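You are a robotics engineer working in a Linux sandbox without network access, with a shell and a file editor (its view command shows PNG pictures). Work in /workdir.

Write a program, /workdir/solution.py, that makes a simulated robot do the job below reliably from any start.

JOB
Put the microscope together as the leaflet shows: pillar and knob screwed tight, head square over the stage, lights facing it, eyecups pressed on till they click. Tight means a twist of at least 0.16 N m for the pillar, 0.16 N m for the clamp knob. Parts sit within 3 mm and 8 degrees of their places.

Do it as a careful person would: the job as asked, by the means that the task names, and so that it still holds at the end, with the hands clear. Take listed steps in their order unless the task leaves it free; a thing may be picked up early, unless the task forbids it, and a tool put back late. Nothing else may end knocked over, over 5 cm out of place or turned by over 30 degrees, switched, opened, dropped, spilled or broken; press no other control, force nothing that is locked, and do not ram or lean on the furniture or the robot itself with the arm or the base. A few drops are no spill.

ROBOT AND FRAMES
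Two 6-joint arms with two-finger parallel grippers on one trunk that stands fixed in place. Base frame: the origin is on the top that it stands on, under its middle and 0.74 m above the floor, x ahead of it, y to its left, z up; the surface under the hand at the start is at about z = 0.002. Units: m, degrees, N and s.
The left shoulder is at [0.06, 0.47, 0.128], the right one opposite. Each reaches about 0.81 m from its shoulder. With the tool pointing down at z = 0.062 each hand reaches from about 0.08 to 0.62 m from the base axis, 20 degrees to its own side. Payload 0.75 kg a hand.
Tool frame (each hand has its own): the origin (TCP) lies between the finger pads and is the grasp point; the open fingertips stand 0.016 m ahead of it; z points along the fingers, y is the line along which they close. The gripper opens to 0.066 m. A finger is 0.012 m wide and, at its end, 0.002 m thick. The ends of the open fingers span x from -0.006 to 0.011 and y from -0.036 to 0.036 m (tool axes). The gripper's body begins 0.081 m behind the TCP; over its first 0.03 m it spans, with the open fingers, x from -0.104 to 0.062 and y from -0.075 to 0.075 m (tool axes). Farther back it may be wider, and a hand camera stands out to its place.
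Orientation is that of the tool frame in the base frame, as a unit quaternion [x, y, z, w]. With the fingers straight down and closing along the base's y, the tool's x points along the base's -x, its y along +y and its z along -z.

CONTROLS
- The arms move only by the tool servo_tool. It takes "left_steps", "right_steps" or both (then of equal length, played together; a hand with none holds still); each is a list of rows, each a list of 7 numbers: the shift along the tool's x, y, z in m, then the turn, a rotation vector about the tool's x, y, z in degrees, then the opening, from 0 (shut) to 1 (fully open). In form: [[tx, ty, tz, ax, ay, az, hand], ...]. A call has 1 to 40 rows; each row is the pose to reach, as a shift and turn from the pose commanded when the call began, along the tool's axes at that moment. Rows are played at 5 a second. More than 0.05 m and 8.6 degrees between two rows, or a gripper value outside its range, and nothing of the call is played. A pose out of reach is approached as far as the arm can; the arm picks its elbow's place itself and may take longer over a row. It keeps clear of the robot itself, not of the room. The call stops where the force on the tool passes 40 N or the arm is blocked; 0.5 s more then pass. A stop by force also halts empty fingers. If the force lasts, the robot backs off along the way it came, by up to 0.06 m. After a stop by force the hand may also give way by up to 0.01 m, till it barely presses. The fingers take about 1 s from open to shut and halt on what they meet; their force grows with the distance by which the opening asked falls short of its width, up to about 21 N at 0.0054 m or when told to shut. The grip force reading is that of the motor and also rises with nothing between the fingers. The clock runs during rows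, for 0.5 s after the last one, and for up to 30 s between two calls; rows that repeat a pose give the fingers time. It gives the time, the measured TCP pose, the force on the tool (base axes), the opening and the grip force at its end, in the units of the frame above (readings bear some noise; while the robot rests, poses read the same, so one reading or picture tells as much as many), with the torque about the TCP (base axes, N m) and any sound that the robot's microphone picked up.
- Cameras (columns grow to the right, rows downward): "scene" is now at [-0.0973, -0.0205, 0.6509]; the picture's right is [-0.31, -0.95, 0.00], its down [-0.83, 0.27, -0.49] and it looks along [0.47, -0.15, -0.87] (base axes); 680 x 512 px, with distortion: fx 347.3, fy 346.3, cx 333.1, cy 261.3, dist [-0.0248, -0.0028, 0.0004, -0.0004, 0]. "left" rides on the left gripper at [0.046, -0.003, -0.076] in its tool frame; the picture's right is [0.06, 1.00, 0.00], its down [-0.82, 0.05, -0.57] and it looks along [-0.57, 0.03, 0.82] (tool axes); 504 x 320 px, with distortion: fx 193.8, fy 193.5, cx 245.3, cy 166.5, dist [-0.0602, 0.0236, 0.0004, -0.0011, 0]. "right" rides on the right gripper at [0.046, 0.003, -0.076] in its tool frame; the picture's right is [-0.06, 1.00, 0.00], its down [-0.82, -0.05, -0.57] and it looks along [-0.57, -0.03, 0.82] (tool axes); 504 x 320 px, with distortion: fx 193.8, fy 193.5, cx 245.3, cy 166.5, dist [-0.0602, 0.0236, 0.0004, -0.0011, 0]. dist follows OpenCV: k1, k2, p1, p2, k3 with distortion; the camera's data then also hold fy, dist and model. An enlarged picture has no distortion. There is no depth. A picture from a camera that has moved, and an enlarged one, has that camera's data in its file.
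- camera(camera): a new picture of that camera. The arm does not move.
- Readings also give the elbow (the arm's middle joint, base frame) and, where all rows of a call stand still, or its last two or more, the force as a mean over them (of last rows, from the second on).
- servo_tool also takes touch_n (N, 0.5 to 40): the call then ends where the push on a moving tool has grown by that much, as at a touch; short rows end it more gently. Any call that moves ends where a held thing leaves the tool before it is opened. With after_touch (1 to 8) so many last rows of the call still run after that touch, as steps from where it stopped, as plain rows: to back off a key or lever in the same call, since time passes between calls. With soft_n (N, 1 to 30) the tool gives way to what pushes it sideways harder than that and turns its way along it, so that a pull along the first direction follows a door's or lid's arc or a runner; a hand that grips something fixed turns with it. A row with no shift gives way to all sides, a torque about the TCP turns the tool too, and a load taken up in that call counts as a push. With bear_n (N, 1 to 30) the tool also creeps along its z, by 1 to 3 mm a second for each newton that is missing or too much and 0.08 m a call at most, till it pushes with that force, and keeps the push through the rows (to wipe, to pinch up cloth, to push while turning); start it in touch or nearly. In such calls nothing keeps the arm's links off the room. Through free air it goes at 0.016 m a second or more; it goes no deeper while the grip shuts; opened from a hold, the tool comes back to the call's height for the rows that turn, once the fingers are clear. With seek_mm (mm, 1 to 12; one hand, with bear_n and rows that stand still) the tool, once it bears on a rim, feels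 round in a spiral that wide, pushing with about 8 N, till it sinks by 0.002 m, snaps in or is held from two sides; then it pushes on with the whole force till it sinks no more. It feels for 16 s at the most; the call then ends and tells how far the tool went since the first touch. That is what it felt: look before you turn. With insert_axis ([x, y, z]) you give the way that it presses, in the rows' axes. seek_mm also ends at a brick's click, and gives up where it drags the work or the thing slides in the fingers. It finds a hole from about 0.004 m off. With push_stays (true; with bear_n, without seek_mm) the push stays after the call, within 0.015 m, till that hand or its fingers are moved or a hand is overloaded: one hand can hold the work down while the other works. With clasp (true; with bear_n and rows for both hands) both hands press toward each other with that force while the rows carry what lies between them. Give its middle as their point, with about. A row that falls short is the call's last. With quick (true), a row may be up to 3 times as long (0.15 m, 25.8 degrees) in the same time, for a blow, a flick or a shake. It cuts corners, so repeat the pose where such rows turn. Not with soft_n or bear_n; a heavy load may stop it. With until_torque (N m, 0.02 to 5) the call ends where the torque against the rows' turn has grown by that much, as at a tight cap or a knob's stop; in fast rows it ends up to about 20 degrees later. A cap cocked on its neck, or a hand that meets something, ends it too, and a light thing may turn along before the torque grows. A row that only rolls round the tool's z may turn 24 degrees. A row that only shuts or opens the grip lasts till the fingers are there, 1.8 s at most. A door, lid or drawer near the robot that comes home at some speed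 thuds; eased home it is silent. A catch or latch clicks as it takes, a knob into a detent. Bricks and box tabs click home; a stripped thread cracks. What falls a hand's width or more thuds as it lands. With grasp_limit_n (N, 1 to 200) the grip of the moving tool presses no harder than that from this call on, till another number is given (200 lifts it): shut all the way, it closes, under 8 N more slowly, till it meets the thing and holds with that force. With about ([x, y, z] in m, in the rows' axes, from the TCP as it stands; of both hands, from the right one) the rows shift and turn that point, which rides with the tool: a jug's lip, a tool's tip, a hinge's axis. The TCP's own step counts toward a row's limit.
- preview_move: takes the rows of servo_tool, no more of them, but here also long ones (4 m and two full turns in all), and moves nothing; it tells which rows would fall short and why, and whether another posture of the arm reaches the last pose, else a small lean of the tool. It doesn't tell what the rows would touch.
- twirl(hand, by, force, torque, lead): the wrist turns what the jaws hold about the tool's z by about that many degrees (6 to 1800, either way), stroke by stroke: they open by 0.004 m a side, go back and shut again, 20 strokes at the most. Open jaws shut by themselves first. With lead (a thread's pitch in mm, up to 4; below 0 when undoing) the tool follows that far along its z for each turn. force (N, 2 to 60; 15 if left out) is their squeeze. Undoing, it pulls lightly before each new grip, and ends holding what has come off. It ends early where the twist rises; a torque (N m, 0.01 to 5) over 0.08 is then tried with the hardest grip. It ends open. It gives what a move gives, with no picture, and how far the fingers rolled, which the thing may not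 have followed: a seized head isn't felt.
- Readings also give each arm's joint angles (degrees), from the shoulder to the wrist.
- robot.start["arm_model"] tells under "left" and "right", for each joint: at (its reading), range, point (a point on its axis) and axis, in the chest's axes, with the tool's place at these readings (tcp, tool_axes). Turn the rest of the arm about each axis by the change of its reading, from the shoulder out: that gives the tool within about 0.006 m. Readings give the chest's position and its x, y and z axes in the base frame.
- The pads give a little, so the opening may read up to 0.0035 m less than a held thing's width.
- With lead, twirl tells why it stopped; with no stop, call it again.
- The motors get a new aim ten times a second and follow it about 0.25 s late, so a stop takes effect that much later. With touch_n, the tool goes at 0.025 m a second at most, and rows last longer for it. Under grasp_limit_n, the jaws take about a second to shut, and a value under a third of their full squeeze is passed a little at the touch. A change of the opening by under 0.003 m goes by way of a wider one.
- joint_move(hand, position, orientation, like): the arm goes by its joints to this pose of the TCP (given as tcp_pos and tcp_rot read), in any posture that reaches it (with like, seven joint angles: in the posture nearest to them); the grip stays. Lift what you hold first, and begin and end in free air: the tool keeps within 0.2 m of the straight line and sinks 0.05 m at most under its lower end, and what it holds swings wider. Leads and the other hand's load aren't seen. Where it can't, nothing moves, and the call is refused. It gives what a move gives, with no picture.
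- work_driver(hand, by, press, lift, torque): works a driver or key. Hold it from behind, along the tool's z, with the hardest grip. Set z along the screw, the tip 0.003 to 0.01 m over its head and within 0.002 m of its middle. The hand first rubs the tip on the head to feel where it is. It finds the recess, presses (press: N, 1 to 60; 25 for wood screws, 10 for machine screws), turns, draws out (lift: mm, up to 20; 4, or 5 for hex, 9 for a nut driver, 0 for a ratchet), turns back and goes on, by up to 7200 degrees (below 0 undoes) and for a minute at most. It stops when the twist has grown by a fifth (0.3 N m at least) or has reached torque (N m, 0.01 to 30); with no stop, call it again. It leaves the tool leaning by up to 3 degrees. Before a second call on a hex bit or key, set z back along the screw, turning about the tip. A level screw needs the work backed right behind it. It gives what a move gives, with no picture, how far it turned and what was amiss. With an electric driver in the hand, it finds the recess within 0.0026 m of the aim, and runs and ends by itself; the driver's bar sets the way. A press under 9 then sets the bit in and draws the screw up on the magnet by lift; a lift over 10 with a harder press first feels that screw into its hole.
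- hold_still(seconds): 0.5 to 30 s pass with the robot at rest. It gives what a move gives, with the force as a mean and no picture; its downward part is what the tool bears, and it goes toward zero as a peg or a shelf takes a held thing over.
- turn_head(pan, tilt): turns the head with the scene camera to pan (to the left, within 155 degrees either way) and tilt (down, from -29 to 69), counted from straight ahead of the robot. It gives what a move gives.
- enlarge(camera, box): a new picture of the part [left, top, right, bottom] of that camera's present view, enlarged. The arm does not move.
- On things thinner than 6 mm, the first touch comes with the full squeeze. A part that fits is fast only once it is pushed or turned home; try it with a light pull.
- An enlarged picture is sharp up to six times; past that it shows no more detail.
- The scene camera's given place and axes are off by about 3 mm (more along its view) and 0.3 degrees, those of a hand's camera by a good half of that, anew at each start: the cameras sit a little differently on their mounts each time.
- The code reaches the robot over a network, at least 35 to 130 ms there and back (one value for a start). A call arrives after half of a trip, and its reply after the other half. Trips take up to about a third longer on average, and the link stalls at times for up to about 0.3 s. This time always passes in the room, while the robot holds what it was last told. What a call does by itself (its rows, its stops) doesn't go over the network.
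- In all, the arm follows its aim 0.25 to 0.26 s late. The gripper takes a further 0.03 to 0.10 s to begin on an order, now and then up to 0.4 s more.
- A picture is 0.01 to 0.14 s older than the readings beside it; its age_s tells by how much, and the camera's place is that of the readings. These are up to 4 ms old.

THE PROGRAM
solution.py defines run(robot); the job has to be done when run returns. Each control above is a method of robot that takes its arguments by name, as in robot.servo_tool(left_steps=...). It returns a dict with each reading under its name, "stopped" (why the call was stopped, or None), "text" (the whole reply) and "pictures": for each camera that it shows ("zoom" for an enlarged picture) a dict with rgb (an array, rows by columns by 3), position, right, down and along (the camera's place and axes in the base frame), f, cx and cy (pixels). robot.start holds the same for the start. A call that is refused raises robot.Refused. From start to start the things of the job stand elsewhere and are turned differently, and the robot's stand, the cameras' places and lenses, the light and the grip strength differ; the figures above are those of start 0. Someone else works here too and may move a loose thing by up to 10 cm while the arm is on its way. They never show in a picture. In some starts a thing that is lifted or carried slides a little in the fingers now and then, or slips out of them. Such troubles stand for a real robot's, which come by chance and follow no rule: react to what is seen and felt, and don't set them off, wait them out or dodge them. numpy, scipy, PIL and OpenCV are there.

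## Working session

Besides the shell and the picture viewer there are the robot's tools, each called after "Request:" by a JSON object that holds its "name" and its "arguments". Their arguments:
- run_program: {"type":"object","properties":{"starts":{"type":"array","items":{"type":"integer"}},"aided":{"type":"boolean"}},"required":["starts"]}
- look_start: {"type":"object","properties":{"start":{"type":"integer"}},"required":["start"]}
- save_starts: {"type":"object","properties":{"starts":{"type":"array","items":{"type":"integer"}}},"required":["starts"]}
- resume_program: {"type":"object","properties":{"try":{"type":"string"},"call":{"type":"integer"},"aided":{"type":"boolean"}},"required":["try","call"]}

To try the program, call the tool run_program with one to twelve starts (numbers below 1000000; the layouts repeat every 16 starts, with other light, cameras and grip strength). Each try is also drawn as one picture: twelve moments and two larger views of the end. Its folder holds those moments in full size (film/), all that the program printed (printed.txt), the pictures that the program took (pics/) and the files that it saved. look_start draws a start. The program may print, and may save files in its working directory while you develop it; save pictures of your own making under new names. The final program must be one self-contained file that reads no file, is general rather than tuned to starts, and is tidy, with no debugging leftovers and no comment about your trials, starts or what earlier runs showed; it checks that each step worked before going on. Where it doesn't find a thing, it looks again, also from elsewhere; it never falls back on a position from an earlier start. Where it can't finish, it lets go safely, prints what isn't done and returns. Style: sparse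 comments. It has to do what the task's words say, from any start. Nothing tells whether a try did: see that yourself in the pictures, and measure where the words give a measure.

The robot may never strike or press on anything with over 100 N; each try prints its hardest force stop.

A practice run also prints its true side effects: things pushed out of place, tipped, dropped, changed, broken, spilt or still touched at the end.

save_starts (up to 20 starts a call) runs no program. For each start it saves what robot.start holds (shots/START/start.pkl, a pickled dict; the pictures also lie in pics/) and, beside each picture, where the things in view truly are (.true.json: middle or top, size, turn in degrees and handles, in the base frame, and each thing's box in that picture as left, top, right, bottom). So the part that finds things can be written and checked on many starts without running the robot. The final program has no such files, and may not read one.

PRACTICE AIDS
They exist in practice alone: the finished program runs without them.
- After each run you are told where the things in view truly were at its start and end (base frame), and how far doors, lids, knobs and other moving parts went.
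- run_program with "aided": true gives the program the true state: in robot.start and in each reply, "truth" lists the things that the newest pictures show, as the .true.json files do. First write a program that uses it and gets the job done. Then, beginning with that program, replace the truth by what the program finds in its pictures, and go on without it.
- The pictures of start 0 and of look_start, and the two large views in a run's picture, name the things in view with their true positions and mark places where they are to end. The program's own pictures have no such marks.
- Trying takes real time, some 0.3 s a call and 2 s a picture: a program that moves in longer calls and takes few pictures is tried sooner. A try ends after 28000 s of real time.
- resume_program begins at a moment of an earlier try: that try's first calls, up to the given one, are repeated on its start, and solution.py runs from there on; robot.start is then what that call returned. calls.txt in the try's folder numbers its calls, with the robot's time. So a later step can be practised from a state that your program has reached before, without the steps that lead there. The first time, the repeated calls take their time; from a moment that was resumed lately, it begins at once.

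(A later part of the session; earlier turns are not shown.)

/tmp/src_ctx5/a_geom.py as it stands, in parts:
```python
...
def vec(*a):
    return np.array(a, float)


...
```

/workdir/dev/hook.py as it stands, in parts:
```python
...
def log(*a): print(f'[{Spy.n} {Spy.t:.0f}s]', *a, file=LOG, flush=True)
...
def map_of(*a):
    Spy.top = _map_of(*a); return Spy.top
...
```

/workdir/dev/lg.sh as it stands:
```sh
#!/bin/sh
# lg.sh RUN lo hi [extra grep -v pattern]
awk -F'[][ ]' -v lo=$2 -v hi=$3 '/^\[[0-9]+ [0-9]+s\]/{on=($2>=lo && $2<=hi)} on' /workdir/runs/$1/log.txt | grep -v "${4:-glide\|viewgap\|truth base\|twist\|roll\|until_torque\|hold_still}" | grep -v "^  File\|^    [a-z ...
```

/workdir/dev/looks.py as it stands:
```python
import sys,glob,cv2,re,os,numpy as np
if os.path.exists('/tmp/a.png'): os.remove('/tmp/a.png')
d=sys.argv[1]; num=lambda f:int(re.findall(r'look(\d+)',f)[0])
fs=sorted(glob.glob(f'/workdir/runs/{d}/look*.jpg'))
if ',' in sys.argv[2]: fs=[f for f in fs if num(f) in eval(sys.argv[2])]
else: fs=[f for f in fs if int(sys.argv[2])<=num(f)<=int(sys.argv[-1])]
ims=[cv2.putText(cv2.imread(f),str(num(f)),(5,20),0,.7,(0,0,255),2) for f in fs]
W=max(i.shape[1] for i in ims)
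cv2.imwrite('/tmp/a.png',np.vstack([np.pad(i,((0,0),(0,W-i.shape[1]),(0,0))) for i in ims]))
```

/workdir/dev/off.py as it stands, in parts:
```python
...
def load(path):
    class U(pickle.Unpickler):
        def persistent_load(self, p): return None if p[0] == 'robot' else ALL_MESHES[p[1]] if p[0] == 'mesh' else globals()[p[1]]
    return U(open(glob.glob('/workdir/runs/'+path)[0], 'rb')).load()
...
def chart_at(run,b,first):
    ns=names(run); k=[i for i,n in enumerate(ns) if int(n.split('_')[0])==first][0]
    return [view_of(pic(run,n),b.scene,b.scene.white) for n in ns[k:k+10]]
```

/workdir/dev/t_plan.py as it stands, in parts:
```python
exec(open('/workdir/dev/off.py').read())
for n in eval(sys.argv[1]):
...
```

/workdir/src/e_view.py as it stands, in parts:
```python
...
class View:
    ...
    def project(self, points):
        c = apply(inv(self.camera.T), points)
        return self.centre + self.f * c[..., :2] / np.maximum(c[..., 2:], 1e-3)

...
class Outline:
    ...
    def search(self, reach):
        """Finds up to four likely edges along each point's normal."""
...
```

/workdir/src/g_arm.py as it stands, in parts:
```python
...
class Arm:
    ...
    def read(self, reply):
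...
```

View /tmp/a.png

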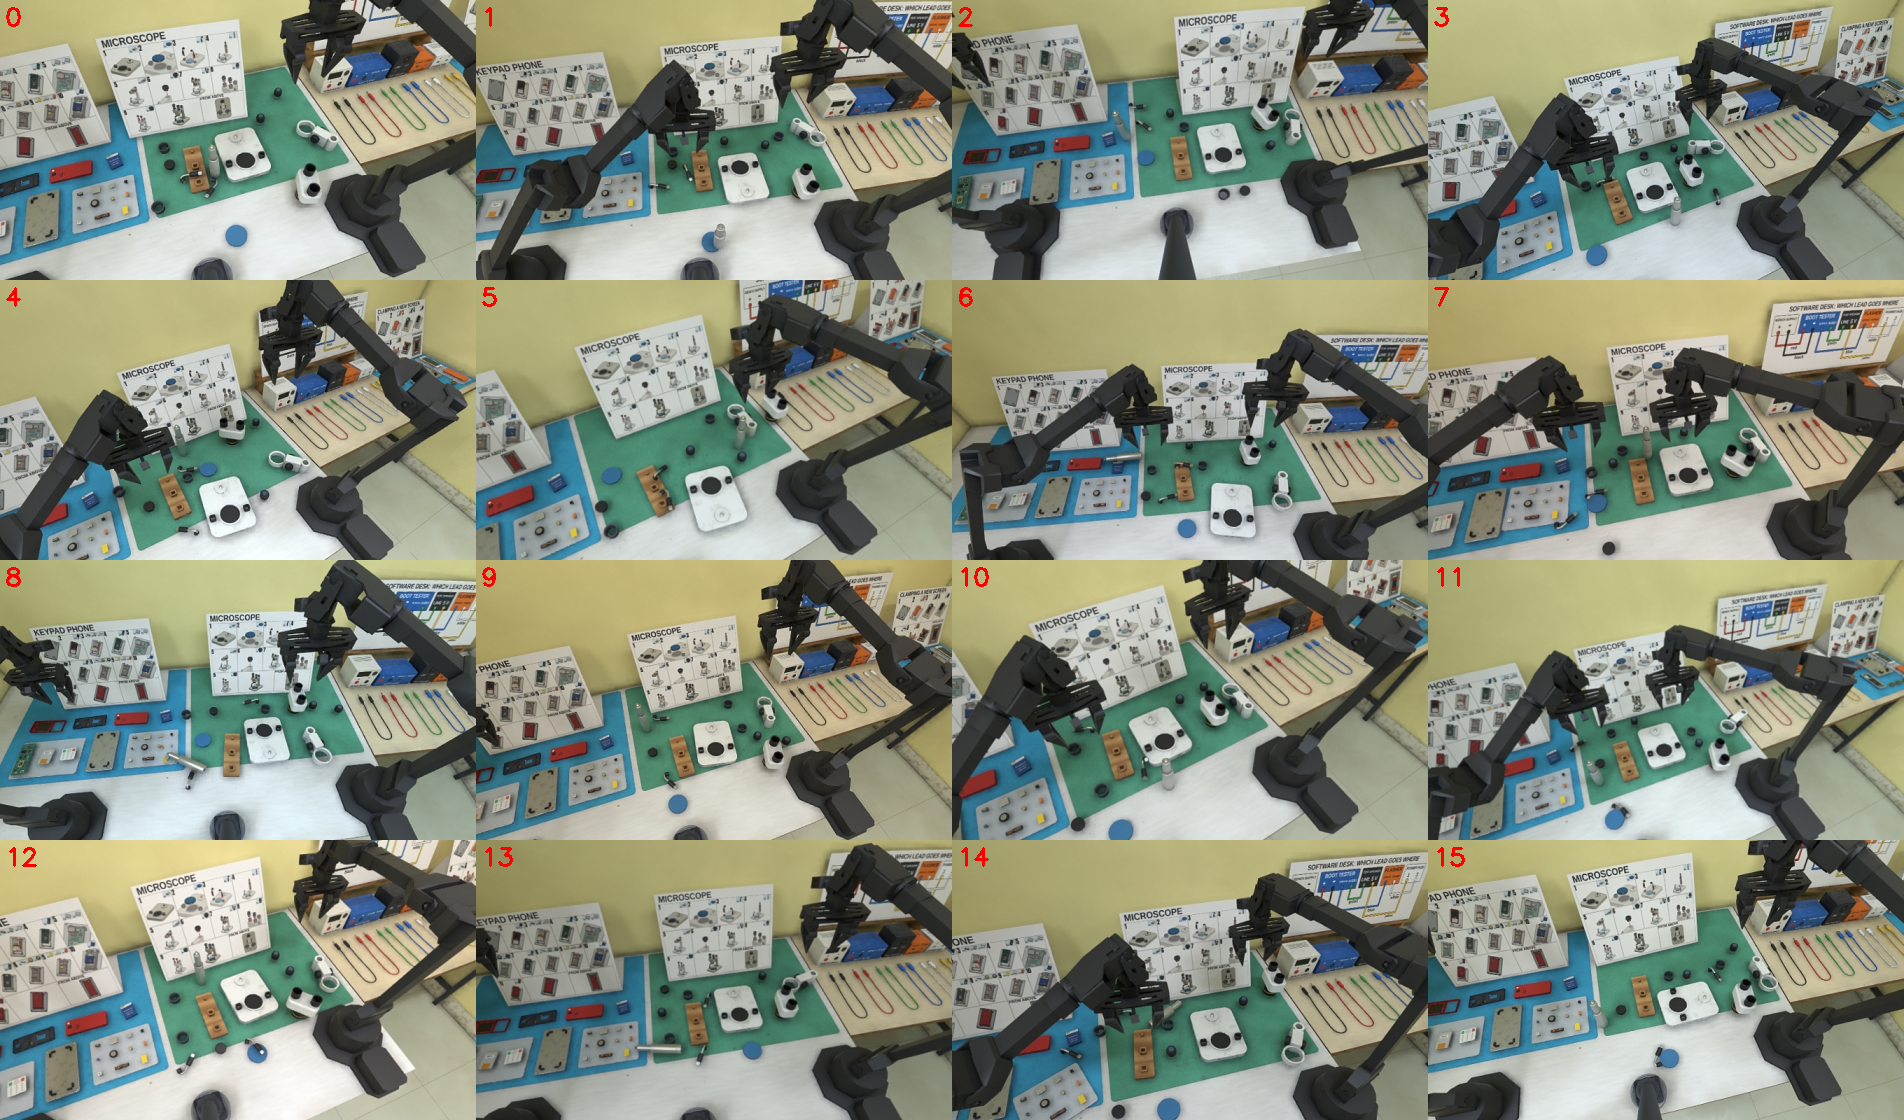

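```bash
cd /workdir; cat src/e_view.py | sed -n 1,75p; grep -n "def map_of" -A32 src/f_scan.py; ls dev; cat dev/t_scan.py | head -40
```

```text
# ---------------------------------------------------------------- pictures

def ramp(x, zero, one):
    return np.clip((x - zero) / (one - zero), 0, 1)


def camera_pose(picture):
    u, _, vt = np.linalg.svd(np.column_stack([picture['right'], picture['down'], picture['along']]))
    return pose(u @ vt, picture['position'])


def white_of(picture):
    rgb = picture['rgb'][::3, ::3].reshape(-1, 3).astype(float)
    grey = rgb[np.ptp(rgb, axis=1) < 0.17 * rgb.max(1)]
    level_ = grey.sum(1)
    return np.median(grey[level_ > 0.85 * np.percentile(level_, 97)], axis=0)


def likeness(rgb):
    """How well white-balanced colours fit each of the materials, from 0 to 1."""
    r, g, b = rgb[..., 0], rgb[..., 1], rgb[..., 2]
    high, low = np.maximum(np.maximum(r, g), b), np.minimum(np.minimum(r, g), b)
    tint = (high - low) / (high + 0.1)
    black = ramp(high, 0.58, 0.36) * ramp(high - low, 0.15, 0.07)
    blue = ramp((b - r) / (b + 0.1), 0.1, 0.22) * ramp((b - g) / (b + 0.1), 0.0, 0.08)
    steel = ramp(high, 0.15, 0.3) * (0.4 + 0.6 * ramp(tint, 0.5, 0.3))
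    white = ramp(high, 0.3, 0.5) * ramp(tint, 0.4, 0.25)
    grey = ramp(high, 0.75, 0.55) * ramp(high - low, 0.14, 0.07)
    wood = ramp((r - b) / (r + 0.1), 0.2, 0.35)
    return np.stack([blue, black, grey, wood, white, steel, black, np.ones_like(r)], -1)


def view_of(picture, camera, white):
    rgb, f, centre = picture['rgb'], picture['f'], vec(picture['cx'], picture['cy'])
    if picture.get('dist') is not None:
        lens = [np.array([[f, 0, centre[0]], [0, fy, centre[1]], [0, 0, 1]]) for fy in (picture.get('fy', f), f)]
        rgb = cv2.undistort(rgb, lens[0], np.asarray(picture['dist'], float), None, lens[1])
    return View(cv2.GaussianBlur((rgb / white).astype(np.float32), (0, 0), 0.7), f, centre, camera)


class View:
    """A white-balanced picture without distortion, and the camera that took it."""

    def __init__(self, rgb, f, centre, camera):
        self.rgb, self.f, self.centre, self.camera = rgb, f, centre, camera
        self.K = np.array([[f, 0, centre[0]], [0, f, centre[1]], [0, 0, 1]])
        self.size, self.robot_then = vec(rgb.shape[1], rgb.shape[0]), None

    @property
    def eye(self):
        return self.camera.T[:3, 3]

    def scene(self, body, others):
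        """The body and what may hide it; an earlier picture shows the robot as it stood then."""
        if self.robot_then:
            others = [b for b in others if b.kind] + self.robot_then
        beneath = FLAT if body.kind == 'light' else ()
        return [body] + [b for b in others if b is not body and b.kind not in beneath]

    def project(self, points):
        c = apply(inv(self.camera.T), points)
        return self.centre + self.f * c[..., :2] / np.maximum(c[..., 2:], 1e-3)

    def rays(self, pixels):
        xy = (pixels - self.centre) / self.f
        return unit(np.concatenate([xy, np.ones_like(xy[..., :1])], -1)) @ self.camera.T[:3, :3].T

    def shows(self, pixels, border=3):
        return np.all((pixels >= border) & (pixels < self.size - 1 - border), -1)

    def sample(self, pixels):
        p = pixels.astype(np.float32)
        return cv2.remap(self.rgb, p[..., 0], p[..., 1], cv2.INTER_LINEAR, borderMode=cv2.BORDER_REPLICATE)
9:def map_of(views, area):
10-    """The views of one camera, joined as if it had looked straight down at the area (x0, x1, y0, y1)."""
11-    x0, x1, y0, y1 = area
12-    eye = views[0].eye
13-    size = int((y1 - y0) * MAP_SCALE), int((x1 - x0) * MAP_SCALE)
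14-    top = View(np.zeros((size[1], size[0], 3), np.float32), eye[2] * MAP_SCALE,
15-               vec(y1 - eye[1], x1 - eye[0]) * MAP_SCALE, Body(local=pose(DOWN, eye)))
16-    top.seen = np.zeros(size[::-1], bool)
17-    for view in views:
18-        H = view.K @ view.camera.T[:3, :3].T @ DOWN @ np.linalg.inv(top.K)
19-        rgb, seen = (cv2.warpPerspective(a, H, size, flags=cv2.INTER_LINEAR | cv2.WARP_INVERSE_MAP)
20-                     for a in (view.rgb, np.ones(view.rgb.shape[:2], np.float32)))
21-        seen = seen > 0.999
22-        top.rgb[seen] = rgb[seen]
23-        top.seen |= seen
24-    return top
25-
26-
27-def edge_maps(top):
28-    """For each material and each of 16 directions, how well an edge of it shows near each pixel."""
29-    gx, gy = (cv2.Sobel(top.rgb, -1, *d) / 4 for d in ((1, 0), (0, 1)))
30-    xx, yy, xy = (np.sum(a * b, 2) for a, b in ((gx, gx), (gy, gy), (gx, gy)))
31-    slope = np.sqrt((xx + yy + np.hypot(xx - yy, 2 * xy)) / 2) * cv2.erode(top.seen.astype(np.uint8), np.ones((7, 7)))
32-    v, u = np.nonzero(slope > 0.04)
33-    turn = np.arctan2(2 * xy[v, u], (xx - yy)[v, u]) / 2
34-    at, normal = np.column_stack([u, v]), np.column_stack([np.cos(turn), np.sin(turn)])
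35-    pick = lambda a, k: a[tuple(np.clip(np.round(at + k * normal), 0, top.size - 1).astype(int).T[::-1])]
36-    ridge = slope[v, u] >= np.maximum(pick(slope, 1), pick(slope, -1))
37-    sides = pick(top.rgb, -2.3)[ridge], pick(top.rgb, 2.3)[ridge]
38-    v, u, turn = v[ridge], u[ridge], turn[ridge] * 8 / np.pi
39-    maps = np.zeros((ROBOT, 16) + slope.shape, np.uint8)
40-    for material in range(ROBOT):
41-        for flip in (0, 1):
ba.pkl
ba.py
ba0.pkl
ba_init.py
ba_show.py
build.sh
collect1.py
collect2.py
exp1.py
hook.py
layout0.pkl
layout1.pkl
layout10.pkl
layout11.pkl
layout12.pkl
layout13.pkl
layout14.pkl
layout15.pkl
layout2.pkl
layout3.pkl
layout4.pkl
layout5.pkl
layout6.pkl
layout7.pkl
layout8.pkl
lg.sh
lib.py
looks.py
mk_layouts.py
models.py
off.py
respot.py
sheet.py
sub.py
sum.sh
t_plan.py
t_scan.py
x.py
import os; os.environ['OMP_NUM_THREADS']=os.environ['OPENBLAS_NUM_THREADS']='1'
exec(open('/workdir/dev/lib.py').read())
AREA=(0.04,0.62,-0.6,0.27)
for s in eval(sys.argv[1]):
    D=pickle.load(open(glob.glob(f'/workdir/runs/00[56]_start{s}/data.pkl')[0],'rb'))
    t0=time.time()
    cam=Body(None,camera_pose(D['scene'])); white=white_of(D['scene'])
    top=map_of([view_of(p,cam,white) for p in [D['scene']]+D['tiles']],(0.02,0.74,-0.68,0.32))
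    B=detect(top,[k for k,n in COUNT.items() for _ in range(n)],[],AREA)
    out=[]
    for t in D['truth']:
        k=KIND.get(t['name'])
        if k:
            c=[b for b in B if b.kind==k]
            d=[norm((b.middle-t['centre'])[:2]) for b in c]
            out.append(f"{k[:4]} {min(d)*1000:.0f}/{c[np.argmin(d)].score:.2f}"+('!!!' if min(d)>0.015 else '') if c else k+' MISSING!!!')
    print(s,f'{time.time()-t0:.0f}s',' '.join(out),'rack',[round(b.score,2) for b in B if b.kind=='rack'],flush=True)
    cv2.imwrite(f'/tmp/scan{s}.png',draw(top,B,k=1)[...,::-1])
```

```bash
cd /workdir; cat > /tmp/t2.py <<'E'
exec(open('/workdir/dev/off.py').read())
ims=[]
for run in ['032_start32','032_start33','032_start34','032_start45','032_start46','032_start53','032_start57','032_start60']:
    b=load(run+'/step_plate_15*')
    views=chart_at(run,b,6)
    A=(0.1,0.8,-0.9,-0.3)
    top=map_of(views,A)
    im=(np.clip(top.rgb*.85,0,1)**.7*255).astype(np.uint8).copy()
    for x in np.arange(0.1,0.8,0.1):
        for y in np.arange(-0.9,-0.3,0.1):
            p=top.project(vec(x,y,0)).astype(int); cv2.circle(im,tuple(int(v) for v in p),3,(255,0,0),-1)
    cv2.putText(im,run[-2:]+' eye %.2f %.2f %.2f'%tuple(top.eye),(5,25),0,.8,(255,0,0),2)
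    ims.append(cv2.resize(im,(420,490),interpolation=cv2.INTER_AREA))
cv2.imwrite('/tmp/a.png',np.vstack([np.hstack(ims[:4]),np.hstack(ims[4:])])[...,::-1])
E
python /tmp/t2.py
```

```text
Traceback (most recent call last):
  File "/tmp/t2.py", line 4, in <module>
    b=load(run+'/step_plate_15*')
  File "<string>", line 23, in load
IndexError: list index out of range
```

View /tmp/a.png

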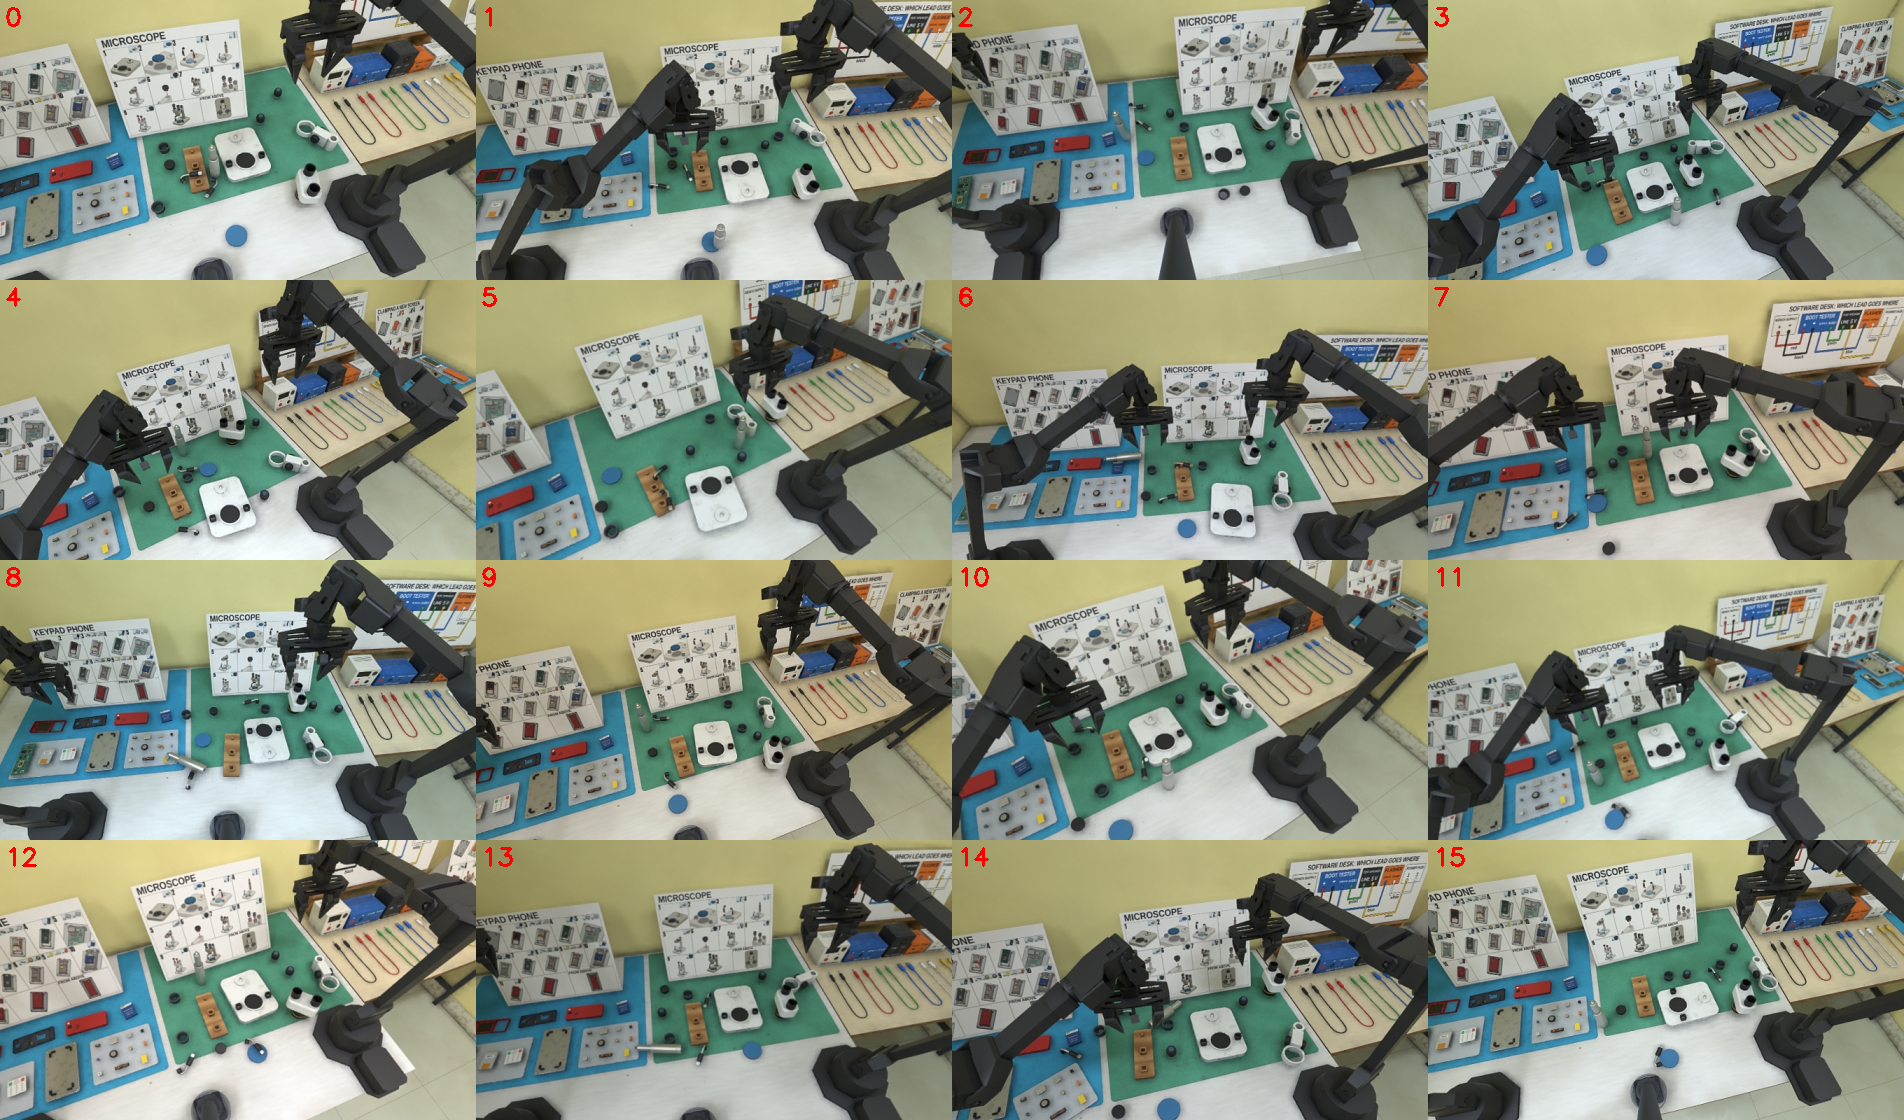

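```bash
cd /workdir; sed -i "s#b=load(run+'/step_plate_15\*')#b=load(run+'/'+sorted(os.path.basename(f) for f in glob.glob(f'runs/{run}/step_plate_*'))[0])#" /tmp/t2.py; sed -i "s#views=chart_at(run,b,6)#ns=names(run); k=[i for i,n in enumerate(ns) if 'zoom' in n][0]; views=chart_at(run,b,int(ns[k-1].split('_')[0]))#" /tmp/t2.py; rm /tmp/a.png; python /tmp/t2.py && echo ok
```

```text
ok
```

View /tmp/a.png

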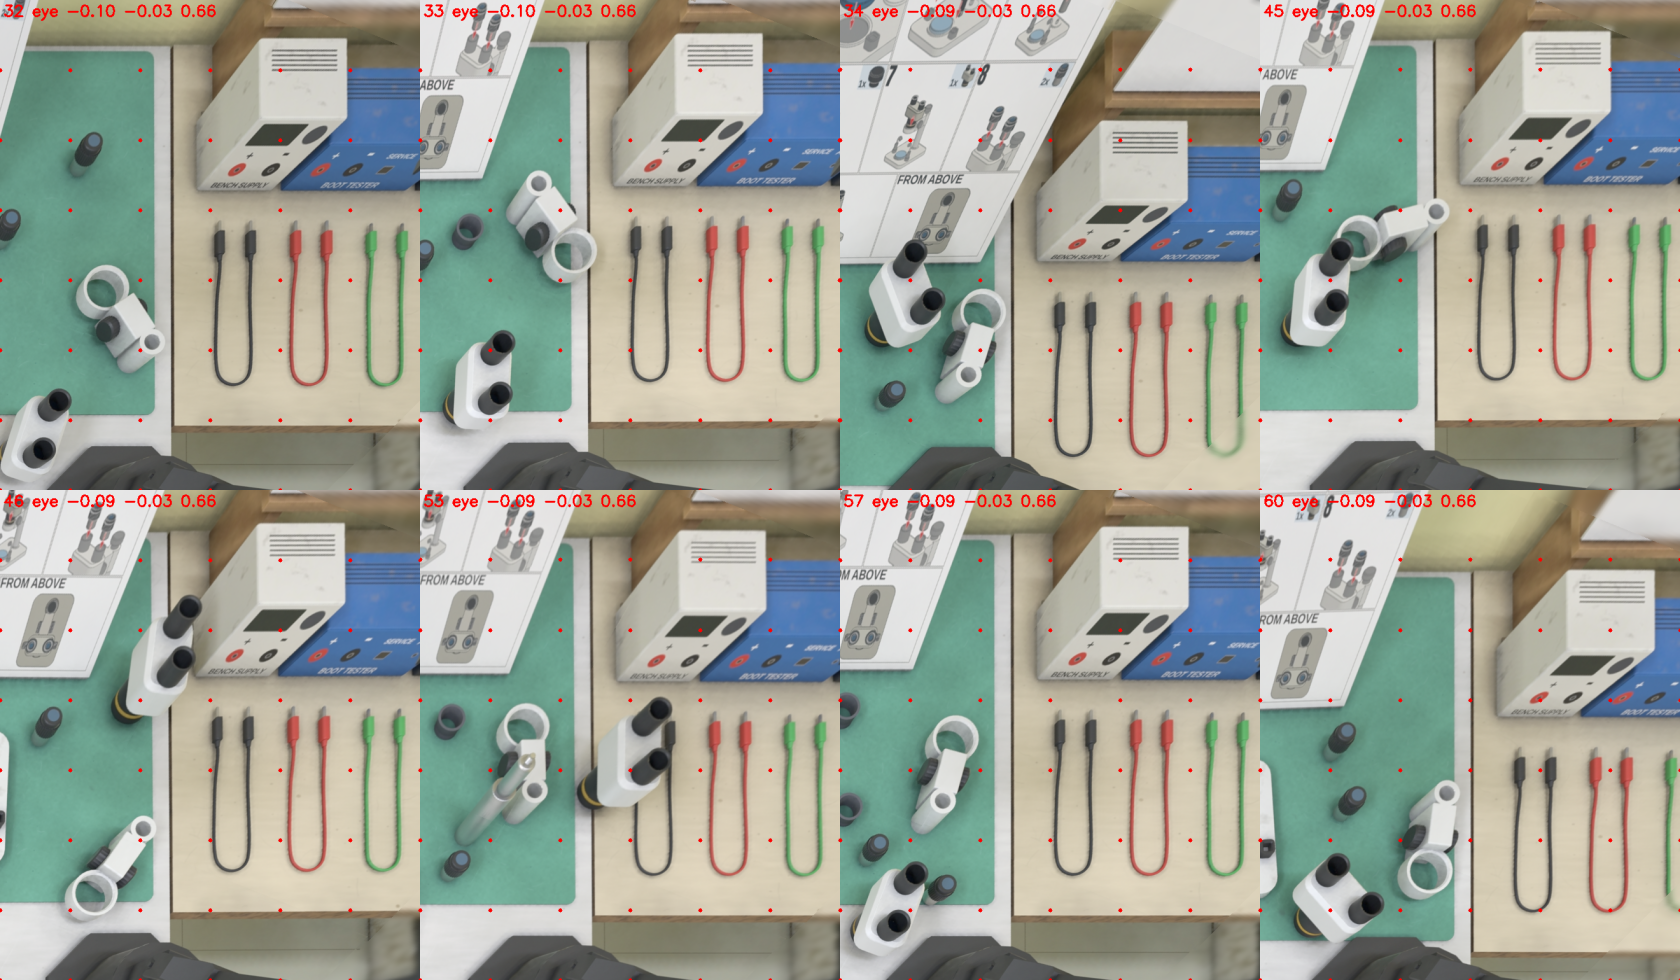

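```bash
cd /workdir; W=200 dev/lg.sh 032_start45 225 250; echo ...;  W=200 dev/lg.sh 032_start45 360 472; echo; W=200 dev/lg.sh 032_start39 222 290
```

```text
[228 308s]   look r hand [-0.7  0.6  0.1] [-0.1  0.1 -0. ] | pillar q=0.58 [0.3 0.  0.6] [-0.1  0.4 -0. ] | base q=0.75 [-0.1  0.  -0. ] [0.  0.  0.1]
[228 308s]   before lower: in hand [ 1.8 -0.7 82.6] [ 1.7 -0.2]
[237 318s]     > servo_tool {'bear_n': 3} F [-2.24, 1.82, 6.47] Tq [0.41, -0.12, 0.08] w 0.0293 | 
[238 319s]     > servo_tool {'bear_n': 3} F [-2.36, 1.48, 2.89] Tq [0.31, 0.0, 0.07] w 0.0293 | 
[238 319s] lower 9.0 
[246 325s]   look r hand [ 1.1 -0.2  0.2] [-0.   0.3 -0.1] | pillar q=0.86 [ 7.9 -2.   0.4] [ 2.2  6.6 -0.6] | base q=0.75 [ 0.3 -0.1  0. ] [0. 0. 0.]
[250 327s]   look r hand [ 0.6 -0.2 -0.1] [0.  0.  0.1] | pillar q=0.81 [-0.1 -0.1 -0.1] [ 0.1 -0.1 -0.1] | base q=0.74 [-0.3  0.1  0. ] [ 0. -0. -0.]
[250 327s] RECOVER Trouble('the pillar sits crooked in the fingers') 
...
[363 466s]   look r hand [-1.7 -0.7  1.4] [-0.  -0.5  0.2] | pillar q=0.90 [-0.1 -0.3 -0.1] [0.1 0.1 0. ] | base q=0.95 [-0.4 -1.2  0. ] [ 0.  -0.  -0.7]
[363 466s] fasten ('pillar', array([-0.1, -0.3, -0.1]), array([0.1, 0. ]), []) 
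[363 466s] ==== STEP bracket
[363 466s] plan bracket at [ 443.7 -462.3   23.2] cost 0.02 direct True right lean 0.0 depth 10.0 open 48 q [ -2.7  15.4 108.5  -0.8  56.7  70.4] -> [38.4 17.2 81.3 -1.1 82.4 37.2] end [ 336.  -199.5 
[369 476s]   look r hand [-3.6  4.5 -2.1] [ 0.1  0.1 -0.1] | bracket q=0.91 [-1.   0.8 -0.1] [ 0.  -0.   0.2]
[372 478s]   look r hand [-0.1 -0.2 -0.3] [ 0.1 -0.   0.1] | bracket q=0.87 [0. 0. 0.] [-0. -0. -0.]
[375 483s] pick bracket width 31.5 of 31.6 
[381 489s]   look r hand [ 0.4 -1.7  1.4] [ 0.  -0.5 -0.1] | bracket q=0.87 [ 0.  -0.7 -0.3] [ 0.1  0.6 -0.4] | base q=0.76 [ 0.3 -0.1  0. ] [-0.  0.  0.]
[385 492s]   look r hand [-0.5  0.   0.1] [0. 0. 0.] | bracket q=0.85 [ 0. -0. -0.] [0.1 0.  0.1] | base q=0.74 [-0.  0.  0.] [-0.   0.  -0.1]
[385 492s]   before lower: in hand [73.3 -0.7 36.8] [-0.4  0.2]
[390 501s]     > servo_tool {'bear_n': 5} F [0.98, 0.57, -0.41] Tq [0.01, 0.01, -0.03] w 0.0315 | 
[391 502s]     > servo_tool {'bear_n': 5} F [0.65, 0.83, 5.39] Tq [-0.01, 0.11, -0.06] w 0.0315 | 
[392 504s]     > servo_tool {'bear_n': 5} F [1.24, 0.61, 4.71] Tq [0.01, 0.17, -0.04] w 0.0315 | 
[392 504s] lower 18.2 
[393 514s]     > servo_tool {'bear_n': 6, 'seek_mm': 6} F [-1.12, -2.47, 5.83] Tq [0.1, -0.07, 0.0] w 0.0315 | the right tool went since the first touch: [0.0002, 0.0003, -0.0064] / stopped in row 5 (
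[399 517s]   look r hand [ 0.5 -0.2 -0.1] [ 0.   0.1 -0.1] | bracket q=0.89 [-0.7  0.7  8.8] [ 1.8  0.1 -0.3] | base q=0.69 [ 0.1 -0.1  0. ] [-0.  0.  0.]
[399 517s] RECOVER Trouble('the bracket does not sit right') 
           ~~~~~~~~~~~^^^^^^^^^^^
[415 528s] review missing [] 
[415 528s] ==== STEP bracket
[415 528s] plan bracket at [ 377.9 -199.8  150. ] cost 0.58 direct True right lean -7.5 depth 10.0 open 48 q [  36.7   20.5   74.6    2.5   90.5 -144. ] -> [  36.1   21.7   74.6    3.6   90.7 -145.5] 
[421 538s]   look r hand [ 2.4 -0.4 -0.2] [-0.   0.4  0. ] | bracket q=0.78 [-0.5  0.1  0.5] [ 0.   0.  -0.1]
[424 542s]   look r hand [0.3 0.  0.1] [ 0. -0. -0.] | bracket q=0.79 [0.  0.1 0.1] [ 0.   0.1 -0. ]
[429 548s] pick bracket width 31.6 of 31.6 cpu 4
[434 552s]   look r hand [-0.5  0.2  0.2] [ 0. -0.  0.] | bracket q=0.85 [-0.4 -0.7 -0.6] [-0.2 -0.8  0.5] | base q=0.75 [-0.   0.2  0. ] [ 0. -0. -0.]
[439 556s]   look r hand [-0.3 -0.3 -0.2] [-0.1 -0.   0. ] | bracket q=0.85 [ 0.  0. -0.] [-0.1  0.1  0.1] | base q=0.75 [-0. -0.  0.] [ 0. -0. -0.]
[439 556s]   before lower: in hand [-70.4  -0.7  46.4] [-6.6 -0.4]
[445 566s]     > servo_tool {'bear_n': 5} F [2.79, 1.78, 4.2] Tq [-0.06, 0.07, -0.07] w 0.0316 | 
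[445 566s] lower 40.1 
[451 569s]   look r hand [0.  0.3 0.5] [ 0.   0.  -0.1] | bracket q=0.87 [ 0.   0.  -0.2] [ 0.  0. -0.] | base q=0.76 [0.1 0.1 0. ] [0. 0. 0.]
[455 572s]   look r hand [ 0.5 -0.4 -0.3] [-0.  -0.1 -0. ] | bracket q=0.85 [-0.   0.1  0. ] [-0.1  0.   0. ] | base q=0.76 [-0.1  0.   0. ] [ 0. -0.  0.]
[455 572s]   before lower: in hand [-70.4  -0.6  46.3] [-6.6 -0.5]
[466 588s]     > servo_tool {'bear_n': 5} F [1.5, 0.79, 4.73] Tq [-0.13, -0.18, -0.11] w 0.0316 | 
[466 588s] lower 1.3 
[472 592s]   look r hand [ 0.4 -0.  -0.3] [0.1 0.2 0.1] | bracket q=0.79 [ 0.1  0.8 -1. ] [1.1 0.1 0.2] | base q=0.82 [ 0.1 -0.1  0. ] [ 0.  0. -0.]
[472 592s] fasten ('bracket', array([ 0.7,  0.6, -1. ]), array([1.3, 0.1]), [('bracket', array([ 0.7,  0.6, -1. ]), 0.1)]) 
[472 592s] ==== STEP knob
[472 592s] plan knob at [502.   48.7  12.6] cost 2.88 direct False left lean -15.0 depth 10.0 open 49 q [-46.2  48.5  52.9   5.2  63.5 -21.6] -> [-74.1  35.6  76.9 -13.3  55.7  55.4] end [180. -60.   

[226 329s]   look r hand [-2.8 -0.1  1.1] [-0.2 -0.  -0.3] | light q=0.89 [-0.1  0.   0.2] [-0.  -0.1  0.1]
[230 333s]   look r hand [ 0.2 -0.7  0.1] [-0.  -0.1 -0.1] | light q=0.89 [ 0.2  0.  -0. ] [-0.  -0.1 -0.1]
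[233 338s] pick light width 14.7 of 15.6 cpu 3
[239 343s] find_in_hand [-6.2 -0.1 29.2] [14.   0.3] 
[242 343s]   look r hand [-0.6  0.5 -0.1] [ 0.3  0.1 -0.1] | light q=0.48 [-0.4 -0.1 -0.8] [ 0.2 -1.3 -1. ] | base q=0.65 [0.  0.1 0. ] [-0.   0.   0.1]
[247 352s] find_in_hand [-7.  -0.3 27.7] [16.5  0. ] 
[250 352s]   look r hand [-0.1 -0.4 -1.1] [-0.1  0.1  0.1] | light q=0.50 [ 0.3 -0.   0.4] [ 0.2  0.8 -0.6] | base q=0.66 [-0.   0.1  0. ] [ 0. -0.  0.]
[250 352s]   before lower: in hand [-6.7 -0.3 28.1] [15.7  0. ]
[256 366s]     > servo_tool {'bear_n': 5} F [-0.41, -1.59, 7.17] Tq [-0.08, 0.07, -0.02] w 0.0147 | 
[256 366s] lower 9.5 
[263 369s] find_in_hand [-6.9 -0.2 28.2] [15.8 -0. ] 
[266 369s]   look r hand [2.  1.3 3. ] [ 0.2 -0.2 -0. ] | light q=0.52 [0.2 0.  0.2] [ 0.   0.4 -0.2] | base q=0.66 [ 0. -0.  0.] [-0.  0.  0.]
[271 379s] find_in_hand [-6.4 -0.3 28.3] [15.2  0. ] cpu 3
[274 379s]   look r hand [-1.8 -0.9 -2.5] [-0.2  0.3  0. ] | light q=0.52 [-0.3  0.1 -0. ] [-0.  -0.3 -0.2] | base q=0.66 [-0.  0.  0.] [ 0. -0. -0.]
[274 379s]   before lower: in hand [-6.7 -0.2 28.3] [15.5 -0. ]
[278 392s]     > servo_tool {'bear_n': 5} F [-0.46, -0.65, 5.65] Tq [-0.14, 0.08, 0.0] w 0.0146 | 
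[278 392s] lower 8.0 
[279 399s]     > servo_tool {'bear_n': 6, 'seek_mm': 6} F [-2.56, -3.23, 7.65] Tq [0.09, 0.01, 0.0] w 0.0146 | the right tool went since the first touch: [-0.0008, 0.0002, -0.0096] / stopped in row 5 
[285 404s]   look r hand [0.2 0.2 1. ] [ 0.  -0.2 -0.1] | light q=0.91 [0.8 1.2 1.6] [ 0.4 -0.1  0.9] | base q=0.81 [-0.3 -0.  -0. ] [0. 0. 0.]
[285 404s] fasten ('light', array([0.2, 0.6, 0. ]), array([0.5, 1.4]), []) 
[285 404s] ==== STEP pillar
[285 404s] plan pillar at [426.8 -81.8  74.9] cost 0.00 direct True right lean 0.0 depth 13.0 open 46 q [45.6 38.3 59.1  2.5 82.1  5.9] -> [37.5 18.5 87.2  2.7 73.8  6.6] end [ 406.6 -192.2   25. ] 
```

```bash
cd /workdir; rm -f /tmp/a.png; python dev/looks.py 032_start39 233,242,250,274; cp /tmp/a.png /tmp/b.png; python dev/looks.py 032_start45 224,228,246; W=330 dev/lg.sh 032_start45 385 399 zzz
```

```text
[385 492s]   look r hand [-0.5  0.   0.1] [0. 0. 0.] | bracket q=0.85 [ 0. -0. -0.] [0.1 0.  0.1] | base q=0.74 [-0.  0.  0.] [-0.   0.  -0.1]
[385 492s]   before lower: in hand [73.3 -0.7 36.8] [-0.4  0.2]
[386 495s]       glide [-0.  -0.2 -4.2] [0.1 0.3 0.2] -> [ 0.5 -0.3  1.1] [-0.1 -0.  -0.4] F [5.4 4.2 0.5]
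[387 496s]       glide [ 0.5 -0.3 -7.9] [-0.1 -0.  -0.4] -> [-0.4  0.4 -0.7] [-0.2 -0.   0.1] F [2.7 3.  0. ]
[388 498s]       glide [-0.4  0.4 -8.7] [-0.2 -0.   0.1] -> [-0.1  0.7 -1.6] [-0.1 -0.   0.3] F [ 1.8  0.6 -0.4]
[389 499s]       glide [-0.1  0.7 -9.6] [-0.1 -0.   0.3] -> [-0.5  0.3 -3. ] [-0.2 -0.   0.4] F [ 0.4  0.8 -0.2]
[390 501s]     > servo_tool {'bear_n': 5} F [0.98, 0.57, -0.41] Tq [0.01, 0.01, -0.03] w 0.0315 | 
[391 502s]     > servo_tool {'bear_n': 5} F [0.65, 0.83, 5.39] Tq [-0.01, 0.11, -0.06] w 0.0315 | 
[392 504s]     > servo_tool {'bear_n': 5} F [1.24, 0.61, 4.71] Tq [0.01, 0.17, -0.04] w 0.0315 | 
[392 504s] lower 18.2 
[393 514s]     > servo_tool {'bear_n': 6, 'seek_mm': 6} F [-1.12, -2.47, 5.83] Tq [0.1, -0.07, 0.0] w 0.0315 | the right tool went since the first touch: [0.0002, 0.0003, -0.0064] / stopped in row 5 (right hand): it sank and bears again, or is held from two sides; the commanded pose is now the measured one
[396 517s]       glide [-0.3 -0.  40. ] [0. 0. 0.] -> [-0.5 -0.7 -6.1] [-0.6  0.7 -0.1] F [-0.1  0.  -3.1]
[399 517s]   look r hand [ 0.5 -0.2 -0.1] [ 0.   0.1 -0.1] | bracket q=0.89 [-0.7  0.7  8.8] [ 1.8  0.1 -0.3] | base q=0.69 [ 0.1 -0.1  0. ] [-0.  0.  0.]
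[399 517s] RECOVER Trouble('the bracket does not sit right') 
           ~~~~~~~~~~~^^^^^^^^^^^
```

View /tmp/b.png

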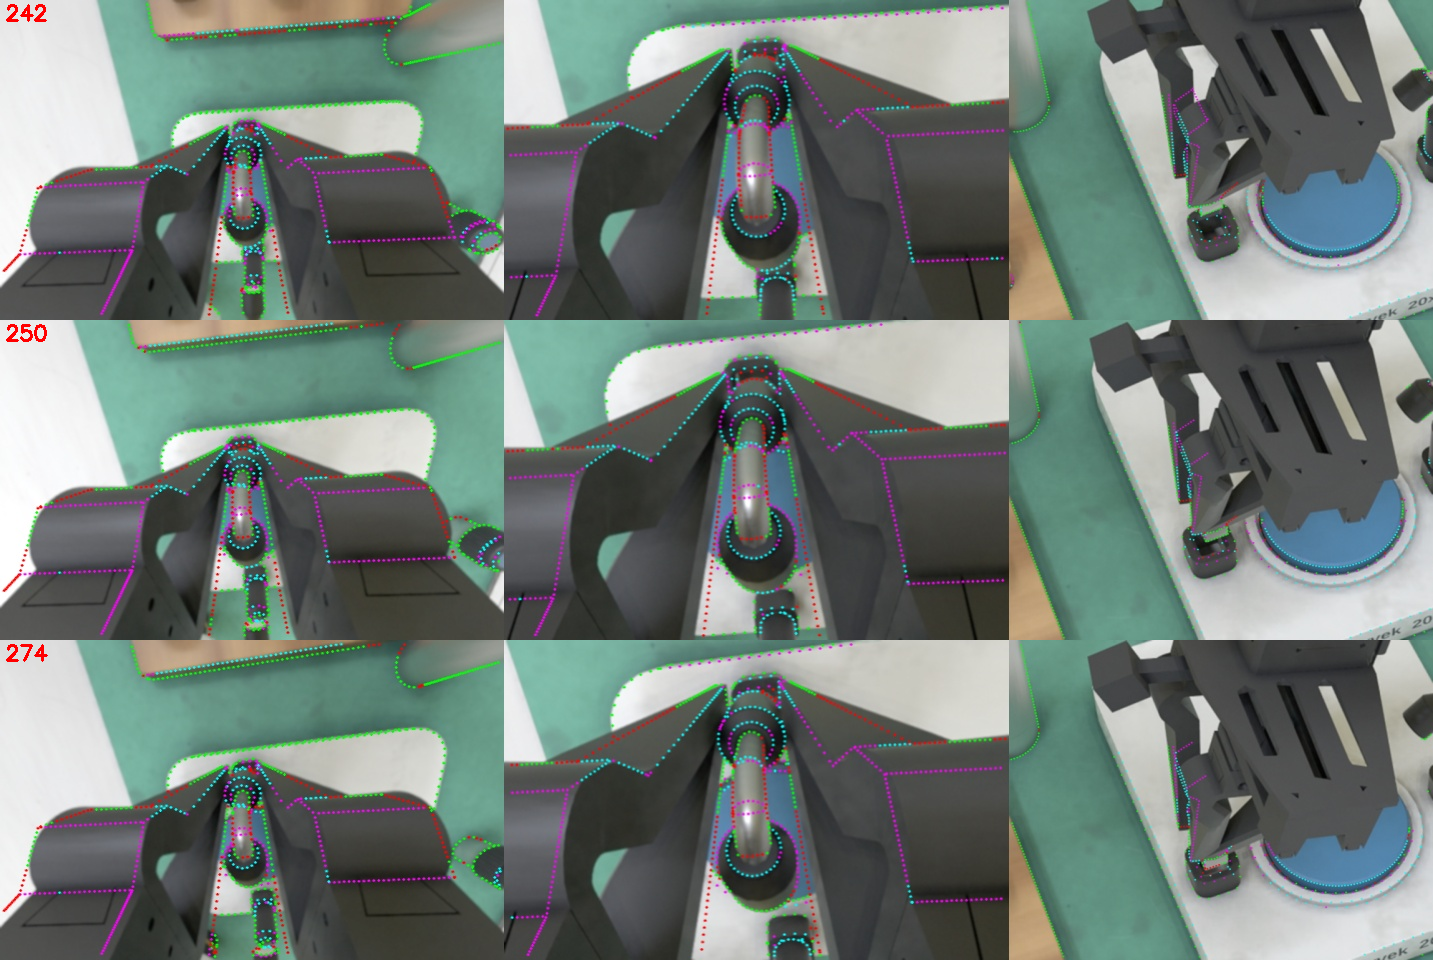

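View /tmp/a.png

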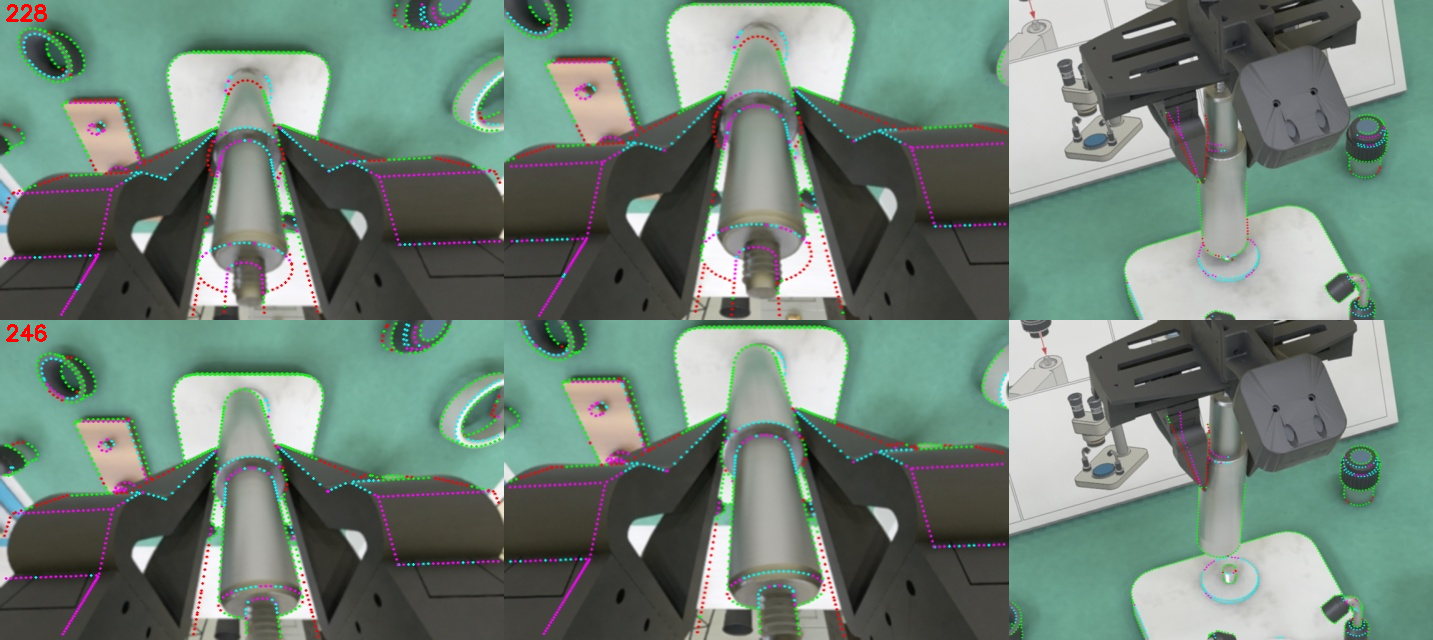

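```bash
cd /workdir; cat > /tmp/t3.py <<'E'
import re,glob,collections,numpy as np
S=collections.defaultdict(list); L=collections.defaultdict(list)
for f in sorted(glob.glob('runs/03[12]_*/log.txt')+glob.glob('runs/028_*/log.txt')):
    held=None; tag=f.split('/')[1]
    for l in open(f):
        m=re.search(r'\] pick (\w+)',l)
        if m: held=m.group(1); low=[]
        m=re.search(r'look . hand .*?\| (\w+) q=([\d.]+)',l)
        if m and held==m.group(1): S[held].append((float(m.group(2)),tag[4:]+l.split()[0]))
        m=re.search(r'\] lower ([-\d.]+)',l)
        if m and held: L[held].append(float(m.group(1)))
        if m or 'RECOVER' in l: pass
        if 'fasten' in l or 'set_down' in l or 'RECOVER' in l: held=None
for k,v in S.items():
    v.sort(); print(k,len(v),np.percentile([a for a,_ in v],[2,10,50]).round(2),v[:5])
for k,v in L.items(): print(k,sorted(round(x) for x in v))
E
python /tmp/t3.py
```

```text
plate 63 [0.76 0.83 0.9 ] [(0.76, 'start32[43'), (0.76, 'start42[44'), (0.77, 'start41[44'), (0.78, 'start47[44'), (0.81, 'start34[42')]
light 242 [0.6  0.79 0.89] [(0.48, 'start39[242'), (0.5, 'start39[250'), (0.52, 'start39[266'), (0.52, 'start39[274'), (0.58, 'start39[115')]
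pillar 85 [0.6  0.75 0.83] [(0.52, 'start33[46'), (0.58, 'start45[228'), (0.61, 'start33[38'), (0.62, 'start45[221'), (0.66, 'start38[222')]
knob 78 [0.78 0.81 0.89] [(0.76, 'start32[496'), (0.77, 'start39[482'), (0.78, 'start35[456'), (0.78, 'start43[476'), (0.79, 'start42[401')]
bracket 61 [0.78 0.8  0.86] [(0.77, 'start40[335'), (0.78, 'start40[331'), (0.79, 'start45[472'), (0.8, 'start39[400'), (0.8, 'start47[307')]
head 86 [0.74 0.76 0.84] [(0.72, 'start36[410'), (0.73, 'start38[463'), (0.74, 'start47[452'), (0.75, 'start39[517'), (0.75, 'start47[432')]
eyepiece 108 [0.87 0.91 0.95] [(0.83, 'start32[596'), (0.83, 'start32[600'), (0.87, 'start47[511'), (0.89, 'start42[465'), (0.9, 'start32[566')]
eyecup 152 [0.59 0.66 0.77] [(0.58, 'start42[613'), (0.59, 'start39[716'), (0.59, 'start41[704'), (0.59, 'start42[609'), (0.6, 'start41[709')]
plate [-2, -2, -1, -1, -1, -1, -1, -1, 0, 0, 0, 0, 0, 0, 0, 0, 0, 0, 1, 1, 1]
light [-5, -4, -4, -4, -3, -3, -3, -3, -3, -3, -2, -2, -2, -2, -2, -2, -2, -2, -2, -2, -2, -2, -2, -1, -1, -1, -1, -1, -1, -1, -1, -1, -1, -1, -1, -1, -1, -1, -1, -1, -1, -1, -1, -1, -1, -1, -1, -1, -1, -1, -1, -1, -1, -1, -1, -1, -1, 0, 0, 0, 0, 0, 0, 0, 0, 0, 0, 0, 0, 0, 1, 1, 5, 7, 8, 8, 8, 8, 8, 8, 8, 8, 9, 9, 10]
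pillar [-9, -4, -4, -4, -3, -3, -2, -2, -2, -2, -1, -1, 0, 4, 4, 4, 4, 4, 4, 4, 4, 4, 4, 4, 4, 5, 5, 5, 5, 5, 5, 9]
knob [-4, -3, -2, -2, -2, -1, -1, 0, 0, 1, 8, 8, 8, 8, 8, 8, 8, 8, 8, 8, 8, 8, 8, 8, 8, 8, 8, 9]
bracket [0, 0, 0, 0, 0, 1, 1, 1, 1, 1, 1, 1, 1, 2, 2, 2, 2, 3, 9, 18, 40]
head [-1, -1, 0, 0, 1, 1, 1, 1, 1, 1, 1, 1, 1, 1, 1, 1, 1, 1, 2, 2]
eyepiece [-1, -1, 0, 0, 0, 0, 0, 0, 0, 0, 0, 0, 0, 0, 0, 0, 0, 1, 1, 1, 1, 1, 2, 2, 2, 2, 2, 2, 2, 3, 3, 4, 4, 4, 4, 4]
eyecup [-4, -4, -4, -4, -3, -3, -3, -3, -2, -2, -1, -1, -1, -1, -1, -1, -1, -1, -1, -1, 0, 0, 0, 0, 0, 0, 0, 0, 0, 0, 0, 0, 0, 0, 0, 0, 0, 0, 0, 0, 0, 0, 0, 0, 0, 0, 0, 0, 0, 0, 0, 0, 0]
```

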